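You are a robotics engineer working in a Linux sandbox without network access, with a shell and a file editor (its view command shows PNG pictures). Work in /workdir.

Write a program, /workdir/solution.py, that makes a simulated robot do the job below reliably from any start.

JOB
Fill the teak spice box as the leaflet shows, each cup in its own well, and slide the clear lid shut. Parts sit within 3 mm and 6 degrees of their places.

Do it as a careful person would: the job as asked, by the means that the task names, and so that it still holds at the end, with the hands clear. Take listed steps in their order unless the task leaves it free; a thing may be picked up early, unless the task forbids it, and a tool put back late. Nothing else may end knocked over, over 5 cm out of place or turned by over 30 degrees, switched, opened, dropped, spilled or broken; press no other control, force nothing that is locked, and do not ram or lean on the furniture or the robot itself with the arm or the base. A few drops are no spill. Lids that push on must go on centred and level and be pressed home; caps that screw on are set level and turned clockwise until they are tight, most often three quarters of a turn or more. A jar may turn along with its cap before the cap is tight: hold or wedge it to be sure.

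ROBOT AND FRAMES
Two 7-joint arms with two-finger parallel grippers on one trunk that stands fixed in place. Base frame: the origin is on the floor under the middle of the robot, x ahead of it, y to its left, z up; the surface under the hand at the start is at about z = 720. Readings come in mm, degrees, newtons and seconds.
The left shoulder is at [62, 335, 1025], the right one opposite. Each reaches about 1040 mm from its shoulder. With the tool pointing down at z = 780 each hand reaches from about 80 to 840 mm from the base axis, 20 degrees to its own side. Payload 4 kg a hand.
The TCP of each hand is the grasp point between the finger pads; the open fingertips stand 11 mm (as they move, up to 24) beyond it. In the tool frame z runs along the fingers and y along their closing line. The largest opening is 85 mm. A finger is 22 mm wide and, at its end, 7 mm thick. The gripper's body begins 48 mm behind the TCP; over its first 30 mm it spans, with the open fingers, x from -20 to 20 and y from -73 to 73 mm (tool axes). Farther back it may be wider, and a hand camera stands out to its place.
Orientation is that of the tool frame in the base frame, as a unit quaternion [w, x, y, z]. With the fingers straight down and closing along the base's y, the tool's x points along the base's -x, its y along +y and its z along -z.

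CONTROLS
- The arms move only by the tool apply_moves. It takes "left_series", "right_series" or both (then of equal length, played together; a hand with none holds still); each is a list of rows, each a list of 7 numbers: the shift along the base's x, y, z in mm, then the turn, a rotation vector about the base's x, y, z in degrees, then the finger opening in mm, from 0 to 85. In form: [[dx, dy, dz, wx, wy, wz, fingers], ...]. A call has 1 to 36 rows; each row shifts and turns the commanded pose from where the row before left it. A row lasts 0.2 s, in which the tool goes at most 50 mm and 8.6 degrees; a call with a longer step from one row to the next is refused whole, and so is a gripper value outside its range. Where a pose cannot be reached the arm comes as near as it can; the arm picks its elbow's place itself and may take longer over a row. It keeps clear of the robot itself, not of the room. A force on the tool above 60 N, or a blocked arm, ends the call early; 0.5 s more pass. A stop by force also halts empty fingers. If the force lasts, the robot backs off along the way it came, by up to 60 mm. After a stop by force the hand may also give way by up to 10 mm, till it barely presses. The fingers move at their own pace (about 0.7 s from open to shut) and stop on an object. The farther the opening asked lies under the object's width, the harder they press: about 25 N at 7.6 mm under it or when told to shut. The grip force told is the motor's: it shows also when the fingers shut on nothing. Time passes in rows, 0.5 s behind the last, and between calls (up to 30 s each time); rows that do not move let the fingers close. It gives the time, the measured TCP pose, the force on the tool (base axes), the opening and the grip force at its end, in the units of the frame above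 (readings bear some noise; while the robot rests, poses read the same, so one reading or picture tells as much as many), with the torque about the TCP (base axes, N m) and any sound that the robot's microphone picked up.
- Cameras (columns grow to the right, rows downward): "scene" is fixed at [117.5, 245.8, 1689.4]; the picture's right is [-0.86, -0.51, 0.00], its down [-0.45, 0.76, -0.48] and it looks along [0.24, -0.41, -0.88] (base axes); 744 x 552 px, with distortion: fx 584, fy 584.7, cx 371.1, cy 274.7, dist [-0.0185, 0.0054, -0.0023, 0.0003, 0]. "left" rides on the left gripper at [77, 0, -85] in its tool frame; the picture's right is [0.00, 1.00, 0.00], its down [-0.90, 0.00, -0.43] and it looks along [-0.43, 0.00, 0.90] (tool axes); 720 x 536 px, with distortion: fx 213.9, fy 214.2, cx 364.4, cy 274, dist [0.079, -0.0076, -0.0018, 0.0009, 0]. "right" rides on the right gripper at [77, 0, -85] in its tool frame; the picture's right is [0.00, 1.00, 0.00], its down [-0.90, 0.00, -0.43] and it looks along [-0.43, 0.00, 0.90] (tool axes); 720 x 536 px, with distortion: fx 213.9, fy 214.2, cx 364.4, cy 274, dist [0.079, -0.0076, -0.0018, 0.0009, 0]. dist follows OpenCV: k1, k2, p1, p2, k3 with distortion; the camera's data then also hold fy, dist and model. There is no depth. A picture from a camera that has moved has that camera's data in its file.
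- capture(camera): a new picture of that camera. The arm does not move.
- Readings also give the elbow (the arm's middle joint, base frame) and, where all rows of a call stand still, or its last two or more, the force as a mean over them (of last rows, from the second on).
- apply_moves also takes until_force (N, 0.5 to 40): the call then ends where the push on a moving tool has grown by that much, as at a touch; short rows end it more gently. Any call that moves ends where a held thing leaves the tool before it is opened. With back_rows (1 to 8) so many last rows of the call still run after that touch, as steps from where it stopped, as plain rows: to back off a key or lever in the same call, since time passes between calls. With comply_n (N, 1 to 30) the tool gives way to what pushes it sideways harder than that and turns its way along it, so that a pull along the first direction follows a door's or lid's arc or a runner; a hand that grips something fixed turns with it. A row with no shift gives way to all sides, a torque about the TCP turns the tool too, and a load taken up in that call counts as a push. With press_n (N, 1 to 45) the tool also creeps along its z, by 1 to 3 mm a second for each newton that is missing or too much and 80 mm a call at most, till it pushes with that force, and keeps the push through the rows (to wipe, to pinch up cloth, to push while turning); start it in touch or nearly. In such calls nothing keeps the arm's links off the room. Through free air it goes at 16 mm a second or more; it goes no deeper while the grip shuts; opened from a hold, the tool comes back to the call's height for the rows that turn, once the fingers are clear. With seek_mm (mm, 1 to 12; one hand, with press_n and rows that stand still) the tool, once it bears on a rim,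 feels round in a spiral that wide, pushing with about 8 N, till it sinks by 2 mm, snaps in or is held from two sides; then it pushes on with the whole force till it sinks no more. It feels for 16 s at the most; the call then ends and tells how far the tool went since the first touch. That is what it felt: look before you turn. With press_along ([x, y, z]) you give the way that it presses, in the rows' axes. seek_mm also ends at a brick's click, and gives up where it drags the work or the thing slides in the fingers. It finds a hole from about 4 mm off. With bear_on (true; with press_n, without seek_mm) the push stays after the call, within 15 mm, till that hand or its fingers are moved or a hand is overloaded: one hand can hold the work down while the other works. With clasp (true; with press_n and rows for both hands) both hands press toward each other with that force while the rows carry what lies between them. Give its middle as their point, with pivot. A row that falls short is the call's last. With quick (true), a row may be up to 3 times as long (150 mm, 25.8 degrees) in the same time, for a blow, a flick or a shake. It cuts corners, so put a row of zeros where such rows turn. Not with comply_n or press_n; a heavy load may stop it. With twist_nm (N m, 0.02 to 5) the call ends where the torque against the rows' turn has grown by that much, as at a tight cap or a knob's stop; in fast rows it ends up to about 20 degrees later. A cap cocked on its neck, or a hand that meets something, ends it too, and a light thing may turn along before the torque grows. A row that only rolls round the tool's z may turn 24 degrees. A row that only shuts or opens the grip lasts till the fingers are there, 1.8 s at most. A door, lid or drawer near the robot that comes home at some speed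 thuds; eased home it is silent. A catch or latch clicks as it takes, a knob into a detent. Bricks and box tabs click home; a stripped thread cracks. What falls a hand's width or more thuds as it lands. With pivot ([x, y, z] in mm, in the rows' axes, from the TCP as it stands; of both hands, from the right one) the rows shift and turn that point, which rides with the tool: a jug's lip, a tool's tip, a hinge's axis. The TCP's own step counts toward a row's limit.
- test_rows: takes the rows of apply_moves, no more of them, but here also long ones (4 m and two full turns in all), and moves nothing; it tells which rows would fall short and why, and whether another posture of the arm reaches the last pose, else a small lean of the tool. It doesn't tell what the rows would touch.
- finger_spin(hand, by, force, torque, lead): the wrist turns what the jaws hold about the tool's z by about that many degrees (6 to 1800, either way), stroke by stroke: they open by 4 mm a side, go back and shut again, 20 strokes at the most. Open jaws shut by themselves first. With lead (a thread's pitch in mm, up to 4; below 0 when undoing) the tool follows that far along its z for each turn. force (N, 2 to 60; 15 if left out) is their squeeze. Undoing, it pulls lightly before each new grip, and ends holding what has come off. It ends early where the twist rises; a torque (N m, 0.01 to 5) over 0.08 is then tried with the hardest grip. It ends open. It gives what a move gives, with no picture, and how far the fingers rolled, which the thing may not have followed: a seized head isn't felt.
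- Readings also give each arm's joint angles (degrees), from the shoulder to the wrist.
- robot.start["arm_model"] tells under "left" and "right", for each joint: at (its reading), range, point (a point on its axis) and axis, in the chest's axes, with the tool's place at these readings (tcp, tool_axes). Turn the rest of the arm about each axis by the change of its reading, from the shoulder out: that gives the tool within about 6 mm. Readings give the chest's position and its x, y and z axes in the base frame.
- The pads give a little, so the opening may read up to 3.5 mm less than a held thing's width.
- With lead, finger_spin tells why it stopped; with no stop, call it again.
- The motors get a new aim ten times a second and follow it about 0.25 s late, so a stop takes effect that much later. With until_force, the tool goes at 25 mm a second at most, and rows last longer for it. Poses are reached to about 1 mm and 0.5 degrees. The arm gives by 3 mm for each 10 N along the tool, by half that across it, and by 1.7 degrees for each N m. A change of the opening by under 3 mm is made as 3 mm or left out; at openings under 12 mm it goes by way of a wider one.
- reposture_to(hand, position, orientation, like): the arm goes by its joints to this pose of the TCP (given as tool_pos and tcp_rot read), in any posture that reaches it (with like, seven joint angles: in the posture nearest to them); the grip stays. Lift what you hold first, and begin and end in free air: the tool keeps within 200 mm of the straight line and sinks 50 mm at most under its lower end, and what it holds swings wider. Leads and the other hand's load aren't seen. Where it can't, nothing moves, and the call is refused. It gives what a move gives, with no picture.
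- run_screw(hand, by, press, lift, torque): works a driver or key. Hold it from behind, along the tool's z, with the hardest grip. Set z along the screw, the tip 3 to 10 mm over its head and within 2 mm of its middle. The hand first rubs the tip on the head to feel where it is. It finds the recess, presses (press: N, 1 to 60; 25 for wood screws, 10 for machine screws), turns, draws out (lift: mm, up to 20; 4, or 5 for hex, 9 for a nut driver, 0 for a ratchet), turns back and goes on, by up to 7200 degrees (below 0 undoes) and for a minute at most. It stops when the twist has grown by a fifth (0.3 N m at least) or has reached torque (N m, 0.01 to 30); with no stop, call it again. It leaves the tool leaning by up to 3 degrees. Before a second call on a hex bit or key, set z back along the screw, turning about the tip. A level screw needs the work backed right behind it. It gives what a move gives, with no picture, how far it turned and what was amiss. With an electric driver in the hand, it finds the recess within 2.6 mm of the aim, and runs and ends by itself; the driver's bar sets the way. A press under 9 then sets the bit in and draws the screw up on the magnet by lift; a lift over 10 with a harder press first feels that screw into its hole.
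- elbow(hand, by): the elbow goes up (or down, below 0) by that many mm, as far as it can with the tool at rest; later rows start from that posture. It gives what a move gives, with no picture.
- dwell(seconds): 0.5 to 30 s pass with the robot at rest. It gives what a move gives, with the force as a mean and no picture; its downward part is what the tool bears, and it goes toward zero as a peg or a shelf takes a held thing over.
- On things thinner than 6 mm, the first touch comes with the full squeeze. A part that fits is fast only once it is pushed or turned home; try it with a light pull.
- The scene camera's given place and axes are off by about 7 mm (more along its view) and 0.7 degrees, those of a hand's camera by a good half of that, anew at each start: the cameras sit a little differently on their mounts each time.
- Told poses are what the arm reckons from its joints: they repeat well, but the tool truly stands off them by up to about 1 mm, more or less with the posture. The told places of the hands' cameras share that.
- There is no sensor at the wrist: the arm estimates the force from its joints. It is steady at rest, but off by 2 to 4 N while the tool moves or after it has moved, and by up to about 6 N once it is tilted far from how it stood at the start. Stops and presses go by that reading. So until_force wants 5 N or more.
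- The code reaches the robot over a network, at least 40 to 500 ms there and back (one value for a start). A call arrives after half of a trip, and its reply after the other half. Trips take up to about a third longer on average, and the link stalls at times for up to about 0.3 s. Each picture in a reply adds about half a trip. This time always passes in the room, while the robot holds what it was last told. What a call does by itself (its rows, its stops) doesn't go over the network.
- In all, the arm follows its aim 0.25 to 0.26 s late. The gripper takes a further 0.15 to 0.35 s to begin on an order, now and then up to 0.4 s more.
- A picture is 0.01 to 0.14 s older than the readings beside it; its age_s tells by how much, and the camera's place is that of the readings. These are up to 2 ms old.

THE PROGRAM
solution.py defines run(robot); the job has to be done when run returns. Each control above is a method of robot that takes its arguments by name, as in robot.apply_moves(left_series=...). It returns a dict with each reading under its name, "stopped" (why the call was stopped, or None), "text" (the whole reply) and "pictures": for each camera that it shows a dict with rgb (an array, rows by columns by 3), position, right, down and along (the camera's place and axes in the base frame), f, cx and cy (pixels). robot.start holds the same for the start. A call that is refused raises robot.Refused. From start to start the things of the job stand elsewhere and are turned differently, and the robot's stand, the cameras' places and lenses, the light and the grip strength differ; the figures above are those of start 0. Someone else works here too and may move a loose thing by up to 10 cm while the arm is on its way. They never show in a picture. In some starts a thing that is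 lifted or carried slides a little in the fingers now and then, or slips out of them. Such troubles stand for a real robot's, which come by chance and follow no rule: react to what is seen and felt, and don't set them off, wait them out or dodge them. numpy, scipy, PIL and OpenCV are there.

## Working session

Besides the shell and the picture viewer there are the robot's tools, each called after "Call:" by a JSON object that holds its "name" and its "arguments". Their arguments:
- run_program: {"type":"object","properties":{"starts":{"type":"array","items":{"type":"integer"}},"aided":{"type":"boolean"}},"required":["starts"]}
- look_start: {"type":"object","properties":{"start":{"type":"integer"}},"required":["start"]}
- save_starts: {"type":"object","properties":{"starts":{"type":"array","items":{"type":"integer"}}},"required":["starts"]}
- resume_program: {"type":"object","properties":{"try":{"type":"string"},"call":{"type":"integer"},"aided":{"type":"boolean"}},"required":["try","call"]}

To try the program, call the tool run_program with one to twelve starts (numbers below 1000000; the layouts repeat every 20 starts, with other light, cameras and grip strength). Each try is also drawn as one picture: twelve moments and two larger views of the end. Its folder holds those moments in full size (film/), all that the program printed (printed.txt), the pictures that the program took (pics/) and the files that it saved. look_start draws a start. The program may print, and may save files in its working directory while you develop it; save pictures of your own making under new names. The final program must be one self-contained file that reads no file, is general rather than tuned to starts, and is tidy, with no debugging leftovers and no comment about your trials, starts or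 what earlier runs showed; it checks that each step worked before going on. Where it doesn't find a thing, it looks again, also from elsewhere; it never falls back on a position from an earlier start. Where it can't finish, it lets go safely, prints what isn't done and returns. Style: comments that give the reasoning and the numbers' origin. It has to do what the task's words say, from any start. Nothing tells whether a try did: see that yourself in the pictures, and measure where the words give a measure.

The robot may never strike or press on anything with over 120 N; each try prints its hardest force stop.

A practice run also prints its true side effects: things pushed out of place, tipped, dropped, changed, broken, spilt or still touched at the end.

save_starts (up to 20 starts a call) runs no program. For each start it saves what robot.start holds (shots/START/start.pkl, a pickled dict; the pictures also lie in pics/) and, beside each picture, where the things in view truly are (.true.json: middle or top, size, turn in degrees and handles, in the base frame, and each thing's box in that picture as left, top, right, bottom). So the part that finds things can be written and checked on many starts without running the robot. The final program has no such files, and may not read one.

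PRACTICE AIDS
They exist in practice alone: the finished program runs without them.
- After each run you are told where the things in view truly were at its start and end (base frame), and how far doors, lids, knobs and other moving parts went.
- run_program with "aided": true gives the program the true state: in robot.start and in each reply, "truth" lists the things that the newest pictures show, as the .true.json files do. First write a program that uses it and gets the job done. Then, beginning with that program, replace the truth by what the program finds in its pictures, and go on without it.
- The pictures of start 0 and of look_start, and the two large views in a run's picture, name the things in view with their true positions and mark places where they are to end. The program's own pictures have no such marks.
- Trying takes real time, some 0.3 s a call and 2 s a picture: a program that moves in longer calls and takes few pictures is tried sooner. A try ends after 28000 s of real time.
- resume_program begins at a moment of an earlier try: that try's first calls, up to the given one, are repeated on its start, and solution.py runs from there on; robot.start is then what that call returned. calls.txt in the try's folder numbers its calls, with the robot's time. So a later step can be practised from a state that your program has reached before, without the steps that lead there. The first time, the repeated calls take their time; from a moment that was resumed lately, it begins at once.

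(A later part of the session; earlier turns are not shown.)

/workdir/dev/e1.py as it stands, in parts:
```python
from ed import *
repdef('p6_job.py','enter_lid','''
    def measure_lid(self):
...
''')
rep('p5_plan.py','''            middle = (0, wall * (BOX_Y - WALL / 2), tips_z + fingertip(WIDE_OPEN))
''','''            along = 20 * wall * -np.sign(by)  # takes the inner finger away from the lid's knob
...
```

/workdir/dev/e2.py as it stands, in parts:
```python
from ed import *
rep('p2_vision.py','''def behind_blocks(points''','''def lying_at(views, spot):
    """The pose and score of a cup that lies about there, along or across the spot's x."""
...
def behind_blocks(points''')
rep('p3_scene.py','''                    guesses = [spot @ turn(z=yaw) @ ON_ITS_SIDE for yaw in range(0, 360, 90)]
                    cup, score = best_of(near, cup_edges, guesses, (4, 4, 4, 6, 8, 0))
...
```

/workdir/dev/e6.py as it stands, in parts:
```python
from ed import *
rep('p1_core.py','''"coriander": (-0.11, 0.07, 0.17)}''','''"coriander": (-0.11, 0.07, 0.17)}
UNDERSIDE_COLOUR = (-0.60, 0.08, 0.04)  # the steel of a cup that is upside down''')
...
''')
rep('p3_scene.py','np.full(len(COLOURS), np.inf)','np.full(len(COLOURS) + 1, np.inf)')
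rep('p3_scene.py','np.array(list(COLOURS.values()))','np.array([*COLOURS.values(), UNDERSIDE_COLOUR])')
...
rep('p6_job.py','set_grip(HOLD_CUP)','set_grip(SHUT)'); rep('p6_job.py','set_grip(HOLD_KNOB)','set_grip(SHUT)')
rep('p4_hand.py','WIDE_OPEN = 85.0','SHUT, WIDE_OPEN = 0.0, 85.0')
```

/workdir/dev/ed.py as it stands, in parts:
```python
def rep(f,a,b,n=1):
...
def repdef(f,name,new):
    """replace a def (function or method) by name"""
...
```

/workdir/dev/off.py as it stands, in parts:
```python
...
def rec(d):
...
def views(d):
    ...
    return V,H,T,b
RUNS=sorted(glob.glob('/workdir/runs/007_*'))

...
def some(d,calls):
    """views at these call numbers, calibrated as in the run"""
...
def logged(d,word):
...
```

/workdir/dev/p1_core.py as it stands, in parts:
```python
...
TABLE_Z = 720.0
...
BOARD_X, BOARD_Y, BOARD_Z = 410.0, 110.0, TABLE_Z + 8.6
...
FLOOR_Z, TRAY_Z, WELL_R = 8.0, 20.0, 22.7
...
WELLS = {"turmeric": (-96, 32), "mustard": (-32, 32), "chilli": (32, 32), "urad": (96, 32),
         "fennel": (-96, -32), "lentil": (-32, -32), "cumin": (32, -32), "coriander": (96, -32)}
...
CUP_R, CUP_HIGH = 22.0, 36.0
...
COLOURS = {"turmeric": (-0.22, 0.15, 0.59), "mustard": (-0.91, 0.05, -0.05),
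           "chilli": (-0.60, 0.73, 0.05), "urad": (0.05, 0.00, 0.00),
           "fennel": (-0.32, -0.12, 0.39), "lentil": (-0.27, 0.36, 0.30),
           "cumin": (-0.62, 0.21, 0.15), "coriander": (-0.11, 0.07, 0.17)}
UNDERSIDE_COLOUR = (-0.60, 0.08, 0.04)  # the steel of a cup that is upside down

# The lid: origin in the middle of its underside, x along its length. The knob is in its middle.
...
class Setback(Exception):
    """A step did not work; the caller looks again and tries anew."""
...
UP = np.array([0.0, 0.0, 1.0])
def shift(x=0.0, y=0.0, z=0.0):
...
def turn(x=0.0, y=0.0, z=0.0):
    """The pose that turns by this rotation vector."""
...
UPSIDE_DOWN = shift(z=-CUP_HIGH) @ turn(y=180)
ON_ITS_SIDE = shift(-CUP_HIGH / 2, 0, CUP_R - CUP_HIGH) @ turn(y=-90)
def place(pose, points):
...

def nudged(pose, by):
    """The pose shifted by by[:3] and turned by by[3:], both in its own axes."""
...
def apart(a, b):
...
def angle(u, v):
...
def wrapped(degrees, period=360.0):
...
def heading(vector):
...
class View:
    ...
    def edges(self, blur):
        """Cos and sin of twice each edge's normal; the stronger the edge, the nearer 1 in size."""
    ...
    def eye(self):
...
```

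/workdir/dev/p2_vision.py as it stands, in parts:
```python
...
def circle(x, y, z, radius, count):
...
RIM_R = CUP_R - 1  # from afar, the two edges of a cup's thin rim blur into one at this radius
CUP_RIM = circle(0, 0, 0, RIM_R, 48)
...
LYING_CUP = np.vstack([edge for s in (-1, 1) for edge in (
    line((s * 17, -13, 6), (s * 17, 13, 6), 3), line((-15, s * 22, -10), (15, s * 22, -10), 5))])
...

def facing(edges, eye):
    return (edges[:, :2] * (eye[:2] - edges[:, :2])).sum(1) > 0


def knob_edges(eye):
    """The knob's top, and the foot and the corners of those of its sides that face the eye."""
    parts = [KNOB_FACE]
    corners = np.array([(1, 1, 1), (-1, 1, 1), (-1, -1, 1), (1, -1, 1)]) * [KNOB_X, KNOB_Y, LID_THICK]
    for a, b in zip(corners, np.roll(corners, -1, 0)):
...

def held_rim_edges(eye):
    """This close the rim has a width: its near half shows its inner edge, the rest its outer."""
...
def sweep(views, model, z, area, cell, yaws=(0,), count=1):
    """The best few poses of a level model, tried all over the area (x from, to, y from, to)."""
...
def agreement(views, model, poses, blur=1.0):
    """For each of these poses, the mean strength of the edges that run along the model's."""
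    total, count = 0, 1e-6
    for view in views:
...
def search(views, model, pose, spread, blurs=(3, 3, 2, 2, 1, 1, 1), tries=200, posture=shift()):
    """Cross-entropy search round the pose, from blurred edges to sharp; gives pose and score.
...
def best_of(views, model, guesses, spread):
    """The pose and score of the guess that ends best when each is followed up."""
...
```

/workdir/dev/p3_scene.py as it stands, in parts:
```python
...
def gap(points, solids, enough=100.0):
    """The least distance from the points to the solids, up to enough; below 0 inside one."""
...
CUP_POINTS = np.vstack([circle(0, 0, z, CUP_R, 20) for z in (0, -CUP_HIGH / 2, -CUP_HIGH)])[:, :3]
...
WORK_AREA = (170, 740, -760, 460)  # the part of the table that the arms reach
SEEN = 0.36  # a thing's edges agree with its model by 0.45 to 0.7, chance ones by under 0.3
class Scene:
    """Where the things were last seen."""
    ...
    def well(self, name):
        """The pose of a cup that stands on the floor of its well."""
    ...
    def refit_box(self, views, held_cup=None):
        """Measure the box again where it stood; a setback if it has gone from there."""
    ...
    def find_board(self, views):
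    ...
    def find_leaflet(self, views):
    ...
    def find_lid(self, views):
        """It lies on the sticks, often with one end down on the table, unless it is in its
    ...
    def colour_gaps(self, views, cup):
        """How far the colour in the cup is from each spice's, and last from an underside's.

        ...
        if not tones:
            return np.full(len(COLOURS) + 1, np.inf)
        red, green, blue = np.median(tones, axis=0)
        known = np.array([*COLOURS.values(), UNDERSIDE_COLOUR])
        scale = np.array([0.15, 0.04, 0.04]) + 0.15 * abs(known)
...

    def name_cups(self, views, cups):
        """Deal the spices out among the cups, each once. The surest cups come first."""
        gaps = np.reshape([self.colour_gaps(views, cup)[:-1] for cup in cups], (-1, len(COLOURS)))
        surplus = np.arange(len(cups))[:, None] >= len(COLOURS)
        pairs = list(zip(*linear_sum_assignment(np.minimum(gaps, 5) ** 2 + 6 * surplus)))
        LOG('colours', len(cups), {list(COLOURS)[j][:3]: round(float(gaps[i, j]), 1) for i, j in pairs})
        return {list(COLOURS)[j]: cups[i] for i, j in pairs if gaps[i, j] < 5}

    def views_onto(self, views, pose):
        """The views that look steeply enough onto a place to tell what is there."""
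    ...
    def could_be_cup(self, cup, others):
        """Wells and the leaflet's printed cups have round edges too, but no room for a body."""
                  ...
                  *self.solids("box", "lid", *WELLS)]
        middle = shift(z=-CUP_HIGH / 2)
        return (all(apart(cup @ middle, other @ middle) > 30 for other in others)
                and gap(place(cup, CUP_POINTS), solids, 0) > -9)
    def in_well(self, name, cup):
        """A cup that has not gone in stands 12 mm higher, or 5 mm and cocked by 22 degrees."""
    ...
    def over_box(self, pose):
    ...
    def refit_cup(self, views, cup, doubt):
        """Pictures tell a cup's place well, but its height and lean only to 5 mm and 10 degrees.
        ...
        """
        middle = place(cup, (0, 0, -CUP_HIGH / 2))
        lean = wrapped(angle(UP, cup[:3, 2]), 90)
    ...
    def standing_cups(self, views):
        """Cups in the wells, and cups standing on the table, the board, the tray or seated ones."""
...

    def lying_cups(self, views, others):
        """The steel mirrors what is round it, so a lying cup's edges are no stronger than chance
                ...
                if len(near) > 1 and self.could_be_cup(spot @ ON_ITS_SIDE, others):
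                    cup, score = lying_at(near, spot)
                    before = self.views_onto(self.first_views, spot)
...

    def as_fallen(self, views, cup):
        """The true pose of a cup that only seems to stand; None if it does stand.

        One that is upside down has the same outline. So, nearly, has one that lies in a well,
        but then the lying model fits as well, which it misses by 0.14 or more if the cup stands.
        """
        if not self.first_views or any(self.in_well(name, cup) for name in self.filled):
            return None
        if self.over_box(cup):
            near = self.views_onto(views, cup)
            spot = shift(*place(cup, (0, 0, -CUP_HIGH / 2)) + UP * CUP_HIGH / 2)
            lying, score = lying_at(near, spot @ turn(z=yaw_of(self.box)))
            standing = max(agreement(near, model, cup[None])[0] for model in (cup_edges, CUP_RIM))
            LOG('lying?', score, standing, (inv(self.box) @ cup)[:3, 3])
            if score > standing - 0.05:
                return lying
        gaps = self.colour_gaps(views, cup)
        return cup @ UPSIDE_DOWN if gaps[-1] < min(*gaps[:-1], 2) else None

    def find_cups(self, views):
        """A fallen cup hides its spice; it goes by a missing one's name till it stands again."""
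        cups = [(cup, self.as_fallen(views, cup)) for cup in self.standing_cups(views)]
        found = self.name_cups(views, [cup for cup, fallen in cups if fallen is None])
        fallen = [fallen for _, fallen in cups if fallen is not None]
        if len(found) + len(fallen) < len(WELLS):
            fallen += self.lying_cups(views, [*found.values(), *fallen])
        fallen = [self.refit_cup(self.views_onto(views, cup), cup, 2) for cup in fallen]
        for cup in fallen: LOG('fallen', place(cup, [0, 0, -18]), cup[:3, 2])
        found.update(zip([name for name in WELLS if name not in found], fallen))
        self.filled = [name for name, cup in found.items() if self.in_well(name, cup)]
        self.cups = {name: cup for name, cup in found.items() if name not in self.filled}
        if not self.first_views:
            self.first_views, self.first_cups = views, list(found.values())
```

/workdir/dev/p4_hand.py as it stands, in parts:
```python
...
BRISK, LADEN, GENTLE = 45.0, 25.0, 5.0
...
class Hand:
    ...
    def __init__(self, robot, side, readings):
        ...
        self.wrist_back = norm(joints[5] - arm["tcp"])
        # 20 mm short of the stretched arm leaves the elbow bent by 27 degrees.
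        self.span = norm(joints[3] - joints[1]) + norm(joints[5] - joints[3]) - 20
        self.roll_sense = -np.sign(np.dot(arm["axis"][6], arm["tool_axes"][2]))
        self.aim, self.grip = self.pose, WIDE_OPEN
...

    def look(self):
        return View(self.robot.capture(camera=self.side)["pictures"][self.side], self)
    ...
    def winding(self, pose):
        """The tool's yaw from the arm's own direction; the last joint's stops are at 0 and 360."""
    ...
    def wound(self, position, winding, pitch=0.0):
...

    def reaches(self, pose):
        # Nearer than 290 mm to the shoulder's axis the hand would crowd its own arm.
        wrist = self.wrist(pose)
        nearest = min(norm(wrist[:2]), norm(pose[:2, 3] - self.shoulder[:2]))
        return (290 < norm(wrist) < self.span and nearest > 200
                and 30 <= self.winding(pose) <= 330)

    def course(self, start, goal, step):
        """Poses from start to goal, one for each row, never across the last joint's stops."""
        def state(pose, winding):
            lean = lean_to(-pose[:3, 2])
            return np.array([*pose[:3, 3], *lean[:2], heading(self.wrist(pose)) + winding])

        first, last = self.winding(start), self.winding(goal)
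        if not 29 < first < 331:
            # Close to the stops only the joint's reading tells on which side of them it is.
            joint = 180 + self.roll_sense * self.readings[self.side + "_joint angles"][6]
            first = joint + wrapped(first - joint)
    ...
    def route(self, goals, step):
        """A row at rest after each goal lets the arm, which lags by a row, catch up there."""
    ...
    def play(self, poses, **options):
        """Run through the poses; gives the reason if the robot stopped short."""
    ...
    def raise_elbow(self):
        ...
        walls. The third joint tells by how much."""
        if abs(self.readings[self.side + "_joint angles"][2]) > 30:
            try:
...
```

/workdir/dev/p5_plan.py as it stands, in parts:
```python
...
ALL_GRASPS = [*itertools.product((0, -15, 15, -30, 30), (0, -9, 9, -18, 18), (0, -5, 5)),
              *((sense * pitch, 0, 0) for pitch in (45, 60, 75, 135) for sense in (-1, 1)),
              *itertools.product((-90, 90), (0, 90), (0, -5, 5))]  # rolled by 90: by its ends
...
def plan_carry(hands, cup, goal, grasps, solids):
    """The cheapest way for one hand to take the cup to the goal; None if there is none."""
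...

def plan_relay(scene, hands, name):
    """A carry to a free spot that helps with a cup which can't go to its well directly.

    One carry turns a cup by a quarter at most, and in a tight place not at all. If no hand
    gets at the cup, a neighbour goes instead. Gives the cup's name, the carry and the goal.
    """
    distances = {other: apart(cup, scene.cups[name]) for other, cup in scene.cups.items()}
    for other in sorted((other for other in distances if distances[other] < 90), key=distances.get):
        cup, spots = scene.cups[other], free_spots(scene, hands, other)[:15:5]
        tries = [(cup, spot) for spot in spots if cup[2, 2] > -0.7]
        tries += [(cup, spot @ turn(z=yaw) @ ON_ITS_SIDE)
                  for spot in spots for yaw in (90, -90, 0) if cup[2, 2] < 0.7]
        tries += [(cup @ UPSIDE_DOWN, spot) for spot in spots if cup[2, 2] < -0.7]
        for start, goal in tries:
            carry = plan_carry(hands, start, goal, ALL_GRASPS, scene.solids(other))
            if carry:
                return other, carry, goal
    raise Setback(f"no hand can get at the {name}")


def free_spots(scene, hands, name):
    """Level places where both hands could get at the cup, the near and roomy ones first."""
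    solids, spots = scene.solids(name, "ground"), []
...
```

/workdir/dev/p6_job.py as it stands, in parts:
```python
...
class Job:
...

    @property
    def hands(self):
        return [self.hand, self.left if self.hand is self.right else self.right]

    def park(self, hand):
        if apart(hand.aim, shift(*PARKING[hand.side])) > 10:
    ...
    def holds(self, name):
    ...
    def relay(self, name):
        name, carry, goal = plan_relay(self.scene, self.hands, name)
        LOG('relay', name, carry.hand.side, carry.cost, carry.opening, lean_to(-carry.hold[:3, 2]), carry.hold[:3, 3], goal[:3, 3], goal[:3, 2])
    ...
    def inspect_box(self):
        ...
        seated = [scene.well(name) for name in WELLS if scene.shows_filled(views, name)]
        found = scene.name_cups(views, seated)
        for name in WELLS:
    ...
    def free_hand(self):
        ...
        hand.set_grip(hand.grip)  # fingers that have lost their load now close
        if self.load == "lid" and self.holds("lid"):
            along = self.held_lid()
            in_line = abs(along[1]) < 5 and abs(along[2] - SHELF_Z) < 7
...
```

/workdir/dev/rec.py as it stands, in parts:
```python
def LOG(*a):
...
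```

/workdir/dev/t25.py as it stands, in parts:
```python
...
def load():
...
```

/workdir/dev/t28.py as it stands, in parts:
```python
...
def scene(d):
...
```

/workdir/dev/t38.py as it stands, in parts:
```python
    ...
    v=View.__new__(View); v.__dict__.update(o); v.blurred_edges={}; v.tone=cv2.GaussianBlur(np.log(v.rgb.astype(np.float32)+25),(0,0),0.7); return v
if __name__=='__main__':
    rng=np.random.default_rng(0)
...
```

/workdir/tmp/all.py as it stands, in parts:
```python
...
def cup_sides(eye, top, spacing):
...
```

```bash
cd /workdir/dev; cat > e3.py <<'E'
from ed import *
repdef('p2_vision.py','lying_at','''
def lying_at(views, spot, every):
    """The pose and score of a cup that lies about there, with its yaw tried every so often."""
    guesses = [spot @ turn(z=yaw) @ ON_ITS_SIDE for yaw in range(0, 360, every)]
    return best_of(views, cup_edges, guesses, (5, 5, 5, 9, 14, 0))
''')
rep('p2_vision.py','''def facing(edges, eye):
    return (edges[:, :2] * (eye[:2] - edges[:, :2])).sum(1) > 0
''','''def facing(edges, eye):
    return (edges[:, :2] * (eye[:2] - edges[:, :2])).sum(1) > 0


def arc(z, radius, toward, count, wide):
    ring = circle(0, 0, z, radius, count)
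    return ring[abs(wrapped(heading(ring.T) - heading(toward))) < wide / 2]
''')
rep('p2_vision.py','''def held_rim_edges(eye):''','''def mouth_edges(eye):
    """A mouth has a second edge on its far side, where the spice meets the wall ..."""
    return np.vstack([arc(0, RIM_R, eye, 32, 180), arc(0, CUP_R, -eye, 32, 180),
                      arc(-4, CUP_R - 1.7, -eye, 48, 120)])


def underside_edges(eye):
    """... and an underside has one on its near side, where its rounding ends."""
    return np.vstack([circle(0, 0, 0, CUP_R - 1.6, 32), arc(-4, CUP_R, eye, 48, 120)])


def held_rim_edges(eye):''')
rep('p2_vision.py','total, count = 0, 1e-6','total, count = np.zeros(len(poses)), 1e-6')
rep('p1_core.py','''UNDERSIDE_COLOUR = (-0.60, 0.08, 0.04)  # the steel of a cup that is upside down
''','''DULL = ("mustard", "urad", "cumin", "coriander")  # bare steel can pass for one of these
''')
rep('p3_scene.py','''"""How far the colour in the cup is from each spice's, and last from an underside's.''','''"""How far the colour in the cup is from each spice's.''')
rep('p3_scene.py','len(COLOURS) + 1, np.inf','len(COLOURS), np.inf')
rep('p3_scene.py','known = np.array([*COLOURS.values(), UNDERSIDE_COLOUR])','known = np.array([*COLOURS.values()])')
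repdef('p3_scene.py','name_cups','''
    def name_cups(self, views, cups):
        """Deal the spices out among the cups, each once. The surest cups come first."""
        gaps = np.reshape([self.colour_gaps(views, cup) for cup in cups], (-1, len(COLOURS)))
        surplus = np.arange(len(cups))[:, None] >= len(COLOURS)
        pairs = list(zip(*linear_sum_assignment(np.minimum(gaps + 1.5 * surplus, 4))))
        LOG('colours', len(cups), {list(COLOURS)[j][:3]: round(float(gaps[i, j]), 1) for i, j in pairs})
        return {list(COLOURS)[j]: cups[i] for i, j in pairs if gaps[i, j] < 4}
''')
repdef('p3_scene.py','lying_cups','''
    def as_fallen(self, views, cup):
        """The true pose of a cup that only seems to stand; None if it does stand.

        A lying one can pass for that, but then the lying model fits as well, which it misses by
        0.14 or more if the cup stands. One that is upside down has the very same outline.
        """
        if (not self.first_cups or any(apart(cup, first) < 5 for first in self.first_cups)
                or any(self.in_well(name, cup) for name in self.filled)):
            return None
        near = self.views_onto(views, cup)
        lying, score = lying_at(near, shift(*middle_of(cup) + UP * CUP_HIGH / 2), 30)
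        standing = max(agreement(near, model, cup[None])[0] for model in (cup_edges, CUP_RIM))
        LOG('lying?', score, standing, (inv(self.box) @ cup)[:3, 3])
        if score > standing - 0.05:
            return lying
        gap_to_spice, name = min(zip(self.colour_gaps(views, cup), COLOURS))
        mouth, underside = (
            np.mean([search([view], model, cup, (1.5, 1.5, 1, 0, 0, 0), (2, 1, 0, 0), 60)[1]
                     for view in near]) for model in (mouth_edges, underside_edges))
        LOG('underside?', name, gap_to_spice, underside - mouth)
        # An underside leads by 0.05 to 0.2, a mouth mostly trails; its colour counts as well.
        if name in DULL and underside - mouth > 0.04 + 0.06 * (1 - gap_to_spice):
            return cup @ UPSIDE_DOWN
        return None

    def lying_cups(self, views, others):
        """Wherever a cup might be lying, on the table or in the box."""
        for z in np.array([TABLE_Z + 2, BOARD_Z + FLOOR_Z + 5]) + CUP_HIGH:
            for spot in sweep(views, LYING_CUP, z, WORK_AREA, 2.5, np.arange(0, 180, 15), 50):
                near = self.views_onto(views, spot)
                if len(near) > 1 and self.could_be_cup(spot @ ON_ITS_SIDE, others):
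                    yield lying_at(near, spot, 90)[0]

    def novelty(self, views, cup):
        """The steel mirrors what is round it, so a fallen cup's edges are no stronger than chance
        ones. What tells it apart is that it rests on something and was not there at first."""
        if not self.over_box(cup) and gap(place(cup, CUP_POINTS), self.solids(*WELLS)) > 7:
            return 0.0
        now, before = (agreement(self.views_onto(these, shift(*middle_of(cup) + 15 * UP)),
                                 cup_edges, cup[None])[0] for these in (views, self.first_views))
        was_taken = any(norm(middle_of(cup) - middle_of(first)) < 35 for first in self.first_cups)
        return now - (0.15 if was_taken else max(before, 0))
''')
s=open('p3_scene.py').read(); i=s.rindex('    def as_fallen'); s=s[:i]+'''    def find_cups(self, views):
        """A fallen cup hides its spice; it goes by a missing one's name till it stands again."""
        cups = [(cup, self.as_fallen(views, cup)) for cup in self.standing_cups(views)]
        found = self.name_cups(views, [cup for cup, fallen in cups if fallen is None])
        missing = [name for name in WELLS if name not in found]
        if missing and self.first_cups:
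            fallen = [fallen for _, fallen in cups if fallen is not None]
            fallen += self.lying_cups(views, [*found.values(), *fallen])
            for score, cup in sorted(((self.novelty(views, cup), cup) for cup in fallen),
                                     key=lambda end: -end[0]):
                if score > 0.12: LOG('fallen', score, middle_of(cup), cup[:3, 2])
                if missing and score > SEEN / 2 and self.could_be_cup(cup, found.values()):
                    found[missing.pop(0)] = self.refit_cup(self.views_onto(views, cup), cup, 2)
        self.filled = [name for name, cup in found.items() if self.in_well(name, cup)]
        self.cups = {name: cup for name, cup in found.items() if name not in self.filled}
        if not self.first_cups:
            self.first_views, self.first_cups = views, list(found.values())


'''; open('p3_scene.py','w').write(s)
rep('p3_scene.py','''        middle = shift(z=-CUP_HIGH / 2)
        return (all(apart(cup @ middle, other @ middle) > 30 for other in others)''','''        return (all(norm(middle_of(cup) - middle_of(other)) > 30 for other in others)''')
rep('p3_scene.py','middle = place(cup, (0, 0, -CUP_HIGH / 2))','middle = middle_of(cup)')
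rep('p1_core.py','''def nudged(pose, by):''','''def middle_of(cup):
    return place(cup, (0, 0, -CUP_HIGH / 2))


def nudged(pose, by):''')

rep('p4_hand.py','''        # 20 mm short of the stretched arm leaves the elbow bent by 27 degrees.
        self.span = norm(joints[3] - joints[1]) + norm(joints[5] - joints[3]) - 20
''','''        self.upper_arm, self.forearm = norm(joints[3] - joints[1]), norm(joints[5] - joints[3])
        self.stops = np.array(arm["range"])[:, 1]
''')
rep('p4_hand.py','''    def look(self):''','''    @property
    def joints(self):
        return np.array(self.readings[self.side + "_joint angles"])

    def look(self):''')
rep('p4_hand.py','self.readings[self.side + "_joint angles"][6]','self.joints[6]')
rep('p4_hand.py','self.readings[self.side + "_joint angles"][2]','self.joints[2]')
repdef('p4_hand.py','reaches','''
    def reaches(self, pose):
        """Whether the arm takes this pose with its elbow up and every joint clear of its stops."""
        wrist = self.wrist(pose)
        # Nearer than this the hand would crowd its own arm; 20 mm short of the stretched arm
        # leaves the elbow bent by 27 degrees.
        nearest = min(norm(wrist[:2]), norm(pose[:2, 3] - self.shoulder[:2]))
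        if nearest < 200 or not 290 < norm(wrist) < self.upper_arm + self.forearm - 20:
            return False
        cosine = (self.forearm ** 2 + wrist @ wrist - self.upper_arm ** 2) / (2 * self.forearm * norm(wrist))
        forearm = turn(z=heading(wrist)) @ turn(y=angle(UP, wrist) + np.degrees(np.arccos(cosine)))
        tool = inv(forearm) @ pose
        fifth, sixth, seventh = heading(tool[:3, 2]), angle(UP, tool[:3, 2]), heading(tool[2])
        return abs(fifth) < 75 and sixth < 112 and abs(seventh) < 155 and 30 <= self.winding(pose) <= 330
''')
s=open('p4_hand.py').read().rstrip('\n')+'''

    def unwind(self):
        """Lift a hand whose wrist has turned over or run into a stop, and straighten its arm."""
        if (abs(self.joints) < self.stops - 3).all() and abs(self.joints[4]) < 100:
            return
        self.play(self.route([shift(z=max(950 - self.aim[2, 3], 0)) @ self.aim], LADEN))
        pose = self.wound((*self.pose[:2, 3], 970), 180)
        x, y, z, w = Rotation.from_matrix(pose[:3, :3]).as_quat()
        try:
            self.readings.update(self.robot.reposture_to(
                hand=self.side, position=pose[:3, 3].tolist(), orientation=[w, x, y, z],
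                like=[-heading(self.wrist(pose)), 25, 0, 85, 0, 70, 0]))
        except self.robot.Refused as refusal:
            raise Setback(f"the {self.side} arm cannot be straightened") from refusal
        finally:
            self.aim = self.pose


'''; open('p4_hand.py','w').write(s)
rep('p6_job.py','''        if self.load == "lid" and self.holds("lid"):
''','''        if self.load != "lid":
            hand.unwind()
        if self.load == "lid" and self.holds("lid"):
''')
repdef('p5_plan.py','plan_relay','''
def plan_relay(scene, hands, name):
    """A carry to a free spot that helps with a cup which can't go to its well directly.

    One carry turns a cup by a quarter at most, and in a tight place not at all; it is then laid
    so that a second carry can stand it up. If no hand gets at the cup, a neighbour goes instead.
    Gives the cup's name, the carry and the goal.
    """
    distances = {other: apart(cup, scene.cups[name]) for other, cup in scene.cups.items()}
    for other in sorted((other for other in distances if distances[other] < 90), key=distances.get):
        cup, solids = scene.cups[other], scene.solids(other)
        spots = free_spots(scene, hands, other)[:20:5]
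        tries = [(cup, spot, spot) for spot in spots if cup[2, 2] > -0.7]
        tries += [(cup, spot @ turn(z=yaw) @ ON_ITS_SIDE, spot)
                  for spot in spots for yaw in (135, -135, 90, -90, 180) if cup[2, 2] < 0.7]
        tries += [(cup @ UPSIDE_DOWN, spot, spot) for spot in spots if cup[2, 2] < -0.7]
        for start, goal, spot in tries:
            carry = plan_carry(hands, start, goal, ALL_GRASPS, solids)
            if carry and (goal is spot or plan_carry(hands, goal, spot, ALL_GRASPS, solids)):
                return other, carry, goal
    raise Setback(f"no hand can get at the {name}")
''')
E
python3 e3.py; cat > replay.py <<'E'
from off import *
import off,io
def surveys(d):
    L=[c for c,l in logged(d,'] leaflet')]; log=rec(d); caps=[i for i,(k,_,o) in enumerate(log) if k=='capture']
    S=[[i for i in caps if i<=c][-10:] for c in L]
    if logged(d,'final'): S.append(caps[-10:])
    return S
def replay(d,only=None,verbose=False):
    s=Scene(); seen=set()
    for k,calls in enumerate(surveys(d)):
        if k and only and calls[-1] not in only: continue
        V=some(d,calls); T={}
        for v in V: T.update(v.truth)
        key=str([(T[n]['centre'],T[n]['tilt']) for n in WELLS if T[n]['tilt']>30])+str(k%3)
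        if k and key in seen: continue
        seen.add(key); buf=off._LOGF=io.StringIO(); t0=time.time()
        s.box=shift(*T['box']['centre'][:2],728.6)@turn(z=T['box']['yaw'])
        s.filled=[n for n in WELLS if norm(middle_of(s.well(n))-T[n]['centre'])<4 and T[n]['tilt']<5]
        s.refit_box(V)
        if not k: s.find_board(V); s.find_leaflet(V); s.find_lid(V)
        s.find_cups(V); bad=[]
        for n in WELLS:
            c=s.well(n) if n in s.filled else s.cups.get(n)
            if c is None: bad.append(f'MISSING {n} {T[n]["centre"]} {T[n]["tilt"]}'); continue
            m=min(WELLS,key=lambda m:norm(middle_of(c)-T[m]['centre'])); e=norm(middle_of(c)-T[m]['centre']); a=angle(UP,c[:3,2])
            if e>7 or (m!=n and T[m]['tilt']<40) or abs(a-T[m]['tilt'])>20: bad.append(f'WRONG {n}/{m} e={e:.0f} {a:.0f}/{T[m]["tilt"]}')
        print(d[-11:],calls[-1],[(n[:3],T[n]['tilt']) for n in WELLS if T[n]['tilt']>30],*bad,f'{time.time()-t0:.0f}s','|',' '.join(l.split()[1][0]+':'+','.join(l.split()[2:(3 if 'fallen' in l else 4 if 'lying' in l else 5)]) for l in buf.getvalue().split('\n') if any(w in l for w in('lying?','underside?','fallen'))),flush=True)
        if verbose: print(buf.getvalue())
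    return s,V,T
if __name__=='__main__':
    for d in sys.argv[1:]: replay(glob.glob('/workdir/runs/'+d+'*')[0])
E
(python3 replay.py 012_start22 012_start25 014_start42 014_start45 014_start48 > ../tmp/o1.txt 2>&1 &  python3 replay.py 012_start27 014_start47 014_start50 014_start54 > ../tmp/o2.txt 2>&1; wait); cat ../tmp/o1.txt ../tmp/o2.txt | cut -c9-230
```

```text
t22 30 [] 17s | 
t22 130 [('tur', 180), ('mus', 90), ('chi', 90), ('fen', 90), ('len', 90)] 22s | l:0.46,0.36 l:0.27,0.53 u:mustard,1.95,0.10 f:0.43 f:0.42 f:0.37 f:0.31 f:0.30 f:0.18 f:0.12
t25 29 [] 17s | 
t25 131 [('tur', 180), ('mus', 180), ('chi', 90), ('ura', 90), ('len', 90)] 27s | l:0.51,0.42 l:0.35,0.64 u:fennel,0.11,-0.05 l:0.26,0.50 u:cumin,2.38,0.09 l:0.25,0.53 u:cumin,1.87,0.10 l:0.46,0.39 l:0.47,0.38 f:0.46 f:0.3
t42 31 [] 16s | 
t42 142 [('fen', 90)] WRONG fennel/coriander e=195 55/0 23s | l:0.49,0.48 f:0.36 f:0.32 f:0.31 f:0.26 f:0.25 f:0.24 f:0.22 f:0.20 f:0.16 f:0.16 f:0.15 f:0.14 f:0.12
t42 183 [('fen', 90)] 21s | f:0.44 f:0.43 f:0.43 f:0.24 f:0.21 f:0.19 f:0.14 f:0.13 f:0.12 f:0.12 f:0.12 f:0.12
t42 323 [('cor', 180)] 21s | l:0.42,0.69 u:urad,1.87,0.12 f:0.62 f:0.34 f:0.32 f:0.29 f:0.29 f:0.27 f:0.25 f:0.24 f:0.24 f:0.23 f:0.21 f:0.19 f:0.18 f:0.18 f:0.15 f:0.12
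t42 385 [('cor', 180)] WRONG coriander/urad e=225 90/0 21s | l:0.47,0.69 u:urad,1.25,0.09 l:0.61,0.31 l:0.42,0.28 f:0.50 f:0.40 f:0.29 f:0.20 f:0.19 f:0.17 f:0.16 f:0.14 f:0.13 f:0.12 f:0.12
t42 414 [('cor', 180)] 20s | l:0.52,0.73 u:urad,1.13,0.08 f:0.41 f:0.20 f:0.18 f:0.14 f:0.13
t42 457 [('cor', 180)] 23s | l:0.40,0.71 u:urad,1.27,0.08 l:0.42,0.76 u:urad,0.51,0.01 f:0.36 f:0.34 f:0.32 f:0.31 f:0.30 f:0.24 f:0.22 f:0.19 f:0.18 f:0.17 f:0.15 f:0.14 f:0.14 f:0.13 f:0.13
t42 746 [('cor', 180)] WRONG coriander/fennel e=329 54/0 22s | l:0.43,0.62 u:urad,1.42,0.10 l:0.41,0.69 u:urad,0.40,-0.02 f:0.31 f:0.28 f:0.26 f:0.23 f:0.22 f:0.21 f:0.20 f:0.19 f:0.18 f:0.16 f:0.15 f:0.14 f:0.13
t42 788 [('cor', 180)] 21s | l:0.45,0.70 u:urad,0.33,-0.03 l:0.36,0.74 u:urad,1.51,0.09 f:0.66 f:0.50 f:0.34 f:0.30 f:0.27 f:0.18 f:0.18 f:0.13 f:0.12
t45 30 [] 16s | 
t45 68 [('tur', 180)] 22s | l:0.39,0.71 u:urad,1.47,0.11 f:0.62 f:0.22 f:0.21 f:0.21 f:0.17 f:0.16 f:0.16 f:0.14 f:0.12 f:0.12
t45 140 [('tur', 180)] 21s | l:0.39,0.58 u:coriander,0.94,0.01 l:0.34,0.71 u:urad,1.70,0.10 l:0.48,0.69 u:chilli,0.29,0.04 f:0.62 f:0.31 f:0.20 f:0.19 f:0.17 f:0.15 f:0.14 f:0.14 f:0.13 f:0.12 f:0.12
t45 218 [('tur', 180), ('fen', 180)] 23s | l:0.33,0.57 u:coriander,0.45,-0.03 l:0.37,0.67 u:coriander,2.19,0.09 l:0.44,0.77 u:urad,1.98,0.14 f:0.65 f:0.41 f:0.36 f:0.20 f:0.18 f:0.18 f:0.15
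t45 262 [('tur', 180), ('fen', 180)] 23s | l:0.38,0.58 u:coriander,0.57,-0.01 l:0.38,0.70 u:urad,1.55,0.11 l:0.37,0.64 u:urad,2.16,0.12 f:0.59 f:0.53 f:0.31 f:0.29 f:0.23 f:0.20 f:0.16 f:0.15 f:0.13 f:0.13
t45 305 [('tur', 180), ('ura', 90), ('fen', 180)] 21s | l:0.41,0.59 u:coriander,0.96,0.00 l:0.36,0.68 u:urad,1.48,0.11 l:0.34,0.69 u:urad,0.72,0.11 f:0.58 f:0.58 f:0.37 f:0.29 f:0.26 f:0.24 f:0.23 f:0.20 f:0.17 f:0.16 f:0.
t45 343 [('tur', 180), ('ura', 90), ('fen', 180)] 21s | l:0.34,0.56 u:coriander,0.45,-0.03 l:0.44,0.78 u:urad,1.86,0.15 l:0.36,0.67 u:urad,1.95,0.11 f:0.70 f:0.56 f:0.39 f:0.38 f:0.33 f:0.29 f:0.27 f:0.25 f:0.17 f:0.17
t45 406 [('tur', 180), ('ura', 90), ('fen', 180)] 21s | l:0.37,0.59 u:coriander,0.45,-0.01 l:0.33,0.69 u:urad,1.09,0.10 l:0.34,0.63 u:urad,1.56,0.09 l:0.49,0.39 f:0.54 f:0.49 f:0.43 f:0.29 f:0.22 f:0.19 f:0.19 f:0.18 f:0.1
t48 30 [] 15s | 
t48 86 [] 7s | 
t48 129 [] 6s | 
t48 278 [('cor', 91)] 17s | f:0.38 f:0.35 f:0.34 f:0.22 f:0.22 f:0.16 f:0.16
t27 28 [] 18s | 
t27 123 [('tur', 90), ('mus', 159), ('chi', 180), ('ura', 67), ('len', 90)] WRONG turmeric/urad e=2 112/67 26s | l:0.47,0.40 l:0.38,0.64 u:fennel,0.29,0.05 l:0.28,0.48 u:cumin,2.20,0.08 l:0.25,0.43 u:mustard,2.03,0.10 l:0.
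t47 27 [] 17s | 
t47 68 [] 10s | l:0.36,0.41 u:chilli,0.28,0.02
t47 109 [('mus', 114)] WRONG mustard/mustard e=1 69/114 22s | l:0.39,0.37 f:0.28 f:0.24 f:0.23 f:0.20 f:0.16 f:0.16
t47 156 [('mus', 112)] 21s | l:0.42,0.36 f:0.29 f:0.13
t47 200 [('mus', 90)] 22s | l:0.36,0.37 f:0.48 f:0.47 f:0.31 f:0.22 f:0.21 f:0.19 f:0.17 f:0.17 f:0.15
t47 236 [('mus', 90)] 22s | l:0.46,0.38 f:0.30 f:0.26 f:0.24 f:0.23 f:0.20 f:0.18 f:0.16 f:0.15
t50 30 [] 16s | 
t50 87 [('mus', 113)] 21s | f:0.37 f:0.35 f:0.23 f:0.23 f:0.23 f:0.20 f:0.20 f:0.18 f:0.15
t50 129 [('mus', 90)] 20s | l:0.44,0.37 f:0.29 f:0.20 f:0.17 f:0.16 f:0.14 f:0.12
t50 168 [('mus', 90)] 20s | f:0.29 f:0.29 f:0.28 f:0.26 f:0.22 f:0.19 f:0.18 f:0.16
t50 213 [] 9s | l:0.41,0.73 u:mustard,0.45,0.03
t50 357 [('cum', 180)] 18s | l:0.27,0.53 u:mustard,1.76,0.09 f:0.45 f:0.25 f:0.19 f:0.17 f:0.16 f:0.15 f:0.14 f:0.13 f:0.13 f:0.13 f:0.12
t50 402 [('cum', 90)] 16s | l:0.49,0.36 f:0.49 f:0.29 f:0.20 f:0.16
t50 440 [('cum', 90)] 18s | l:0.55,0.40 f:0.55 f:0.36 f:0.26 f:0.23 f:0.21 f:0.20 f:0.18 f:0.17 f:0.16 f:0.14
t50 476 [('cum', 90)] 18s | l:0.49,0.38 f:0.49 f:0.30 f:0.23 f:0.22 f:0.17 f:0.16 f:0.16 f:0.15 f:0.13 f:0.13
t54 28 [] 15s | 
t54 86 [('mus', 90)] 21s | f:0.36 f:0.35 f:0.25 f:0.21 f:0.21 f:0.18 f:0.15 f:0.15
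t54 124 [] 8s | l:0.51,0.70 u:mustard,0.32,0.02
t54 246 [] 9s | l:0.33,0.75 u:urad,0.34,0.03
```

```bash
cd /workdir/dev; cat > t41.py <<'E'
from replay import *
R=[]; nov=Scene.novelty
def sides(e): return np.vstack(cup_sides(e,-1,3.5) or [CUP_RIM])
def ends(e): m=cup_edges(e); return m[abs(m[:,5])<.5]
def spy(s,views,cup):
    n=nov(s,views,cup)
    if n>.17:
        T={}
        for v in views: T.update(v.truth)
        e=min(norm(middle_of(cup)-T[m]['centre']) for m in WELLS); sp=shift(*middle_of(cup)+15*UP); near=s.views_onto(views,sp); bef=s.views_onto(s.first_views,sp)
        per=np.sort([agreement([v],cup_edges,cup[None])[0] for v in near])
        R.append((D[-2:],views[-1].call,e,n,len(near),len(bef),support(near,cup_edges,cup),agreement(near,sides,cup[None])[0],agreement(near,ends,cup[None])[0],per[0],np.median(per),*middle_of(cup),cup[2,2],s.over_box(cup)))
    return n
Scene.novelty=spy
for D in sys.argv[2:]: replay(glob.glob('/workdir/runs/'+D+'*')[0])
pickle.dump(R,open(f'/workdir/tmp/nov{sys.argv[1]}.pkl','wb'))
E
(python3 t41.py 0 012_start22 014_start42 014_start48 014_start54 > ../tmp/o1.txt 2>&1 &  python3 t41.py 1 012_start27 014_start47 014_start50 > ../tmp/o2.txt 2>&1; wait); python3 - <<'E'
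import pickle,numpy as np
R=sum((pickle.load(open(f'/workdir/tmp/nov{i}.pkl','rb')) for i in(0,1)),[])
f='%s %3d e%3.0f nov %.2f n%d b%d sup %.2f side %.2f end %.2f min %.2f med %.2f (%4.0f %4.0f %3.0f) z%4.1f box%d'
for r in sorted([r for r in R if r[2]>25],key=lambda r:-r[3])[:26]: print(f%r)
print()
for r in sorted([r for r in R if r[2]<5],key=lambda r:r[3])[:16]: print(f%r)
E
```

```text
42 385 e225 nov 0.50 n1 b1 sup 0.44 side 0.53 end 0.65 min 0.61 med 0.61 ( 730 -302 806) z 0.2 box0
42 142 e194 nov 0.36 n3 b2 sup 0.36 side 0.13 end 0.49 min 0.31 med 0.34 ( 246  193 753) z 0.6 box0
42 323 e342 nov 0.32 n3 b3 sup 0.39 side 0.19 end 0.54 min 0.39 med 0.42 ( 235  201 739) z 0.6 box0
42 746 e331 nov 0.31 n3 b3 sup 0.44 side 0.17 end 0.50 min 0.36 med 0.38 ( 243  193 749) z 0.6 box0
42 457 e342 nov 0.31 n2 b2 sup 0.28 side 0.01 end 0.46 min 0.25 med 0.31 ( 199  171 755) z-0.7 box0
42 323 e 26 nov 0.29 n4 b4 sup 0.33 side -0.01 end 0.32 min 0.13 med 0.25 ( 291 -274 737) z 0.3 box0
42 323 e305 nov 0.29 n4 b3 sup 0.44 side 0.10 end 0.48 min 0.29 med 0.33 ( 244  161 748) z-0.6 box0
42 746 e309 nov 0.28 n4 b3 sup 0.50 side 0.11 end 0.49 min 0.30 med 0.35 ( 240  163 741) z 0.6 box0
42 323 e303 nov 0.27 n4 b3 sup 0.46 side 0.10 end 0.46 min 0.26 med 0.34 ( 248  163 754) z 0.6 box0
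42 788 e478 nov 0.27 n1 b2 sup 0.33 side 0.07 end 0.50 min 0.35 med 0.35 ( 223  352 748) z 0.5 box0
42 142 e212 nov 0.26 n3 b3 sup 0.45 side 0.21 end 0.55 min 0.37 med 0.46 ( 230  200 731) z 0.6 box0
50 440 e249 nov 0.26 n2 b2 sup 0.39 side 0.19 end 0.33 min 0.22 med 0.30 ( 263  262 755) z 0.5 box0
42 142 e234 nov 0.25 n2 b2 sup 0.37 side -0.02 end 0.53 min 0.25 med 0.34 ( 229  232 732) z 0.6 box0
42 323 e345 nov 0.25 n3 b3 sup 0.47 side 0.23 end 0.52 min 0.36 med 0.44 ( 229  200 731) z 0.6 box0
42 323 e373 nov 0.24 n2 b2 sup 0.45 side 0.01 end 0.53 min 0.26 med 0.35 ( 231  235 734) z 0.6 box0
47 236 e256 nov 0.23 n2 b1 sup 0.43 side 0.38 end 0.31 min 0.23 med 0.32 ( 184  424 757) z 0.2 box0
50  87 e 92 nov 0.23 n2 b2 sup 0.42 side 0.18 end 0.29 min 0.23 med 0.26 ( 262  263 755) z 0.5 box0
42 323 e368 nov 0.23 n2 b2 sup 0.28 side 0.09 end 0.44 min 0.25 med 0.32 ( 244  238 753) z 0.6 box0
47 200 e 65 nov 0.22 n3 b3 sup 0.47 side 0.02 end 0.49 min 0.17 med 0.38 ( 195  138 746) z 0.7 box0
42 457 e348 nov 0.22 n3 b3 sup 0.46 side 0.22 end 0.51 min 0.32 med 0.46 ( 227  201 729) z 0.6 box0
42 746 e346 nov 0.22 n3 b3 sup 0.50 side 0.21 end 0.52 min 0.34 med 0.45 ( 228  200 729) z 0.6 box0
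48 278 e 31 nov 0.22 n7 b7 sup 0.24 side 0.10 end 0.27 min -0.00 med 0.10 ( 421 -222 731) z 0.9 box1
42 142 e175 nov 0.22 n4 b4 sup 0.49 side 0.09 end 0.48 min 0.26 med 0.35 ( 246  163 747) z 0.5 box0
48 278 e 30 nov 0.22 n7 b7 sup 0.22 side 0.07 end 0.26 min -0.04 med 0.15 ( 423 -153 740) z 0.6 box1
50 476 e256 nov 0.22 n3 b1 sup 0.40 side -0.03 end 0.37 min -0.00 med 0.22 ( 191  194 747) z-0.6 box0
47 200 e 91 nov 0.21 n4 b3 sup 0.44 side -0.01 end 0.42 min 0.14 med 0.26 ( 196   70 749) z-0.7 box0

42 746 e  1 nov 0.19 n7 b4 sup 0.43 side 0.40 end 0.50 min 0.27 med 0.52 ( 515 -263 755) z-1.0 box1
54  86 e  2 nov 0.21 n7 b7 sup 0.33 side 0.36 end 0.27 min 0.21 med 0.32 ( 447  -51 754) z-0.0 box1
47 109 e  2 nov 0.28 n5 b7 sup 0.54 side 0.47 end 0.36 min 0.27 med 0.41 ( 399  -92 764) z 0.4 box1
50 168 e  1 nov 0.28 n6 b6 sup 0.72 side 0.59 end 0.39 min 0.36 med 0.42 ( 291 -140 743) z 0.0 box0
47 156 e  0 nov 0.29 n7 b7 sup 0.66 side 0.50 end 0.39 min 0.34 med 0.42 ( 399  -90 764) z-0.4 box1
50 129 e  1 nov 0.29 n6 b6 sup 0.66 side 0.57 end 0.40 min 0.32 med 0.44 ( 290 -139 743) z-0.0 box0
50 168 e  1 nov 0.29 n6 b6 sup 0.75 side 0.62 end 0.39 min 0.37 med 0.42 ( 290 -140 742) z 0.0 box0
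50 168 e  1 nov 0.29 n6 b6 sup 0.75 side 0.61 end 0.39 min 0.38 med 0.42 ( 290 -140 742) z 0.0 box0
47 236 e  1 nov 0.30 n6 b6 sup 0.63 side 0.66 end 0.39 min 0.32 med 0.42 ( 284  -82 743) z-0.0 box0
22 130 e  3 nov 0.30 n7 b7 sup 0.61 side 0.54 end 0.43 min 0.42 med 0.44 ( 444 -143 757) z-0.0 box1
50 476 e  4 nov 0.30 n5 b6 sup 0.39 side 0.29 end 0.46 min 0.36 med 0.44 ( 527   64 746) z 1.0 box0
42 788 e  2 nov 0.30 n5 b4 sup 0.32 side 0.28 end 0.31 min 0.10 med 0.29 ( 310 -261 737) z 0.2 box0
27 123 e  2 nov 0.30 n7 b7 sup 0.46 side 0.57 end 0.44 min 0.39 med 0.47 ( 404  -81 757) z-0.0 box1
47 200 e  3 nov 0.31 n5 b6 sup 0.51 side 0.37 end 0.46 min 0.41 med 0.44 ( 516  143 746) z 1.0 box0
22 130 e  1 nov 0.31 n8 b8 sup 0.57 side 0.56 end 0.31 min 0.18 med 0.40 ( 501  -73 759) z 0.0 box1
42 142 e  3 nov 0.31 n7 b7 sup 0.68 side 0.58 end 0.45 min 0.38 med 0.51 ( 436  -80 758) z-0.1 box1
```

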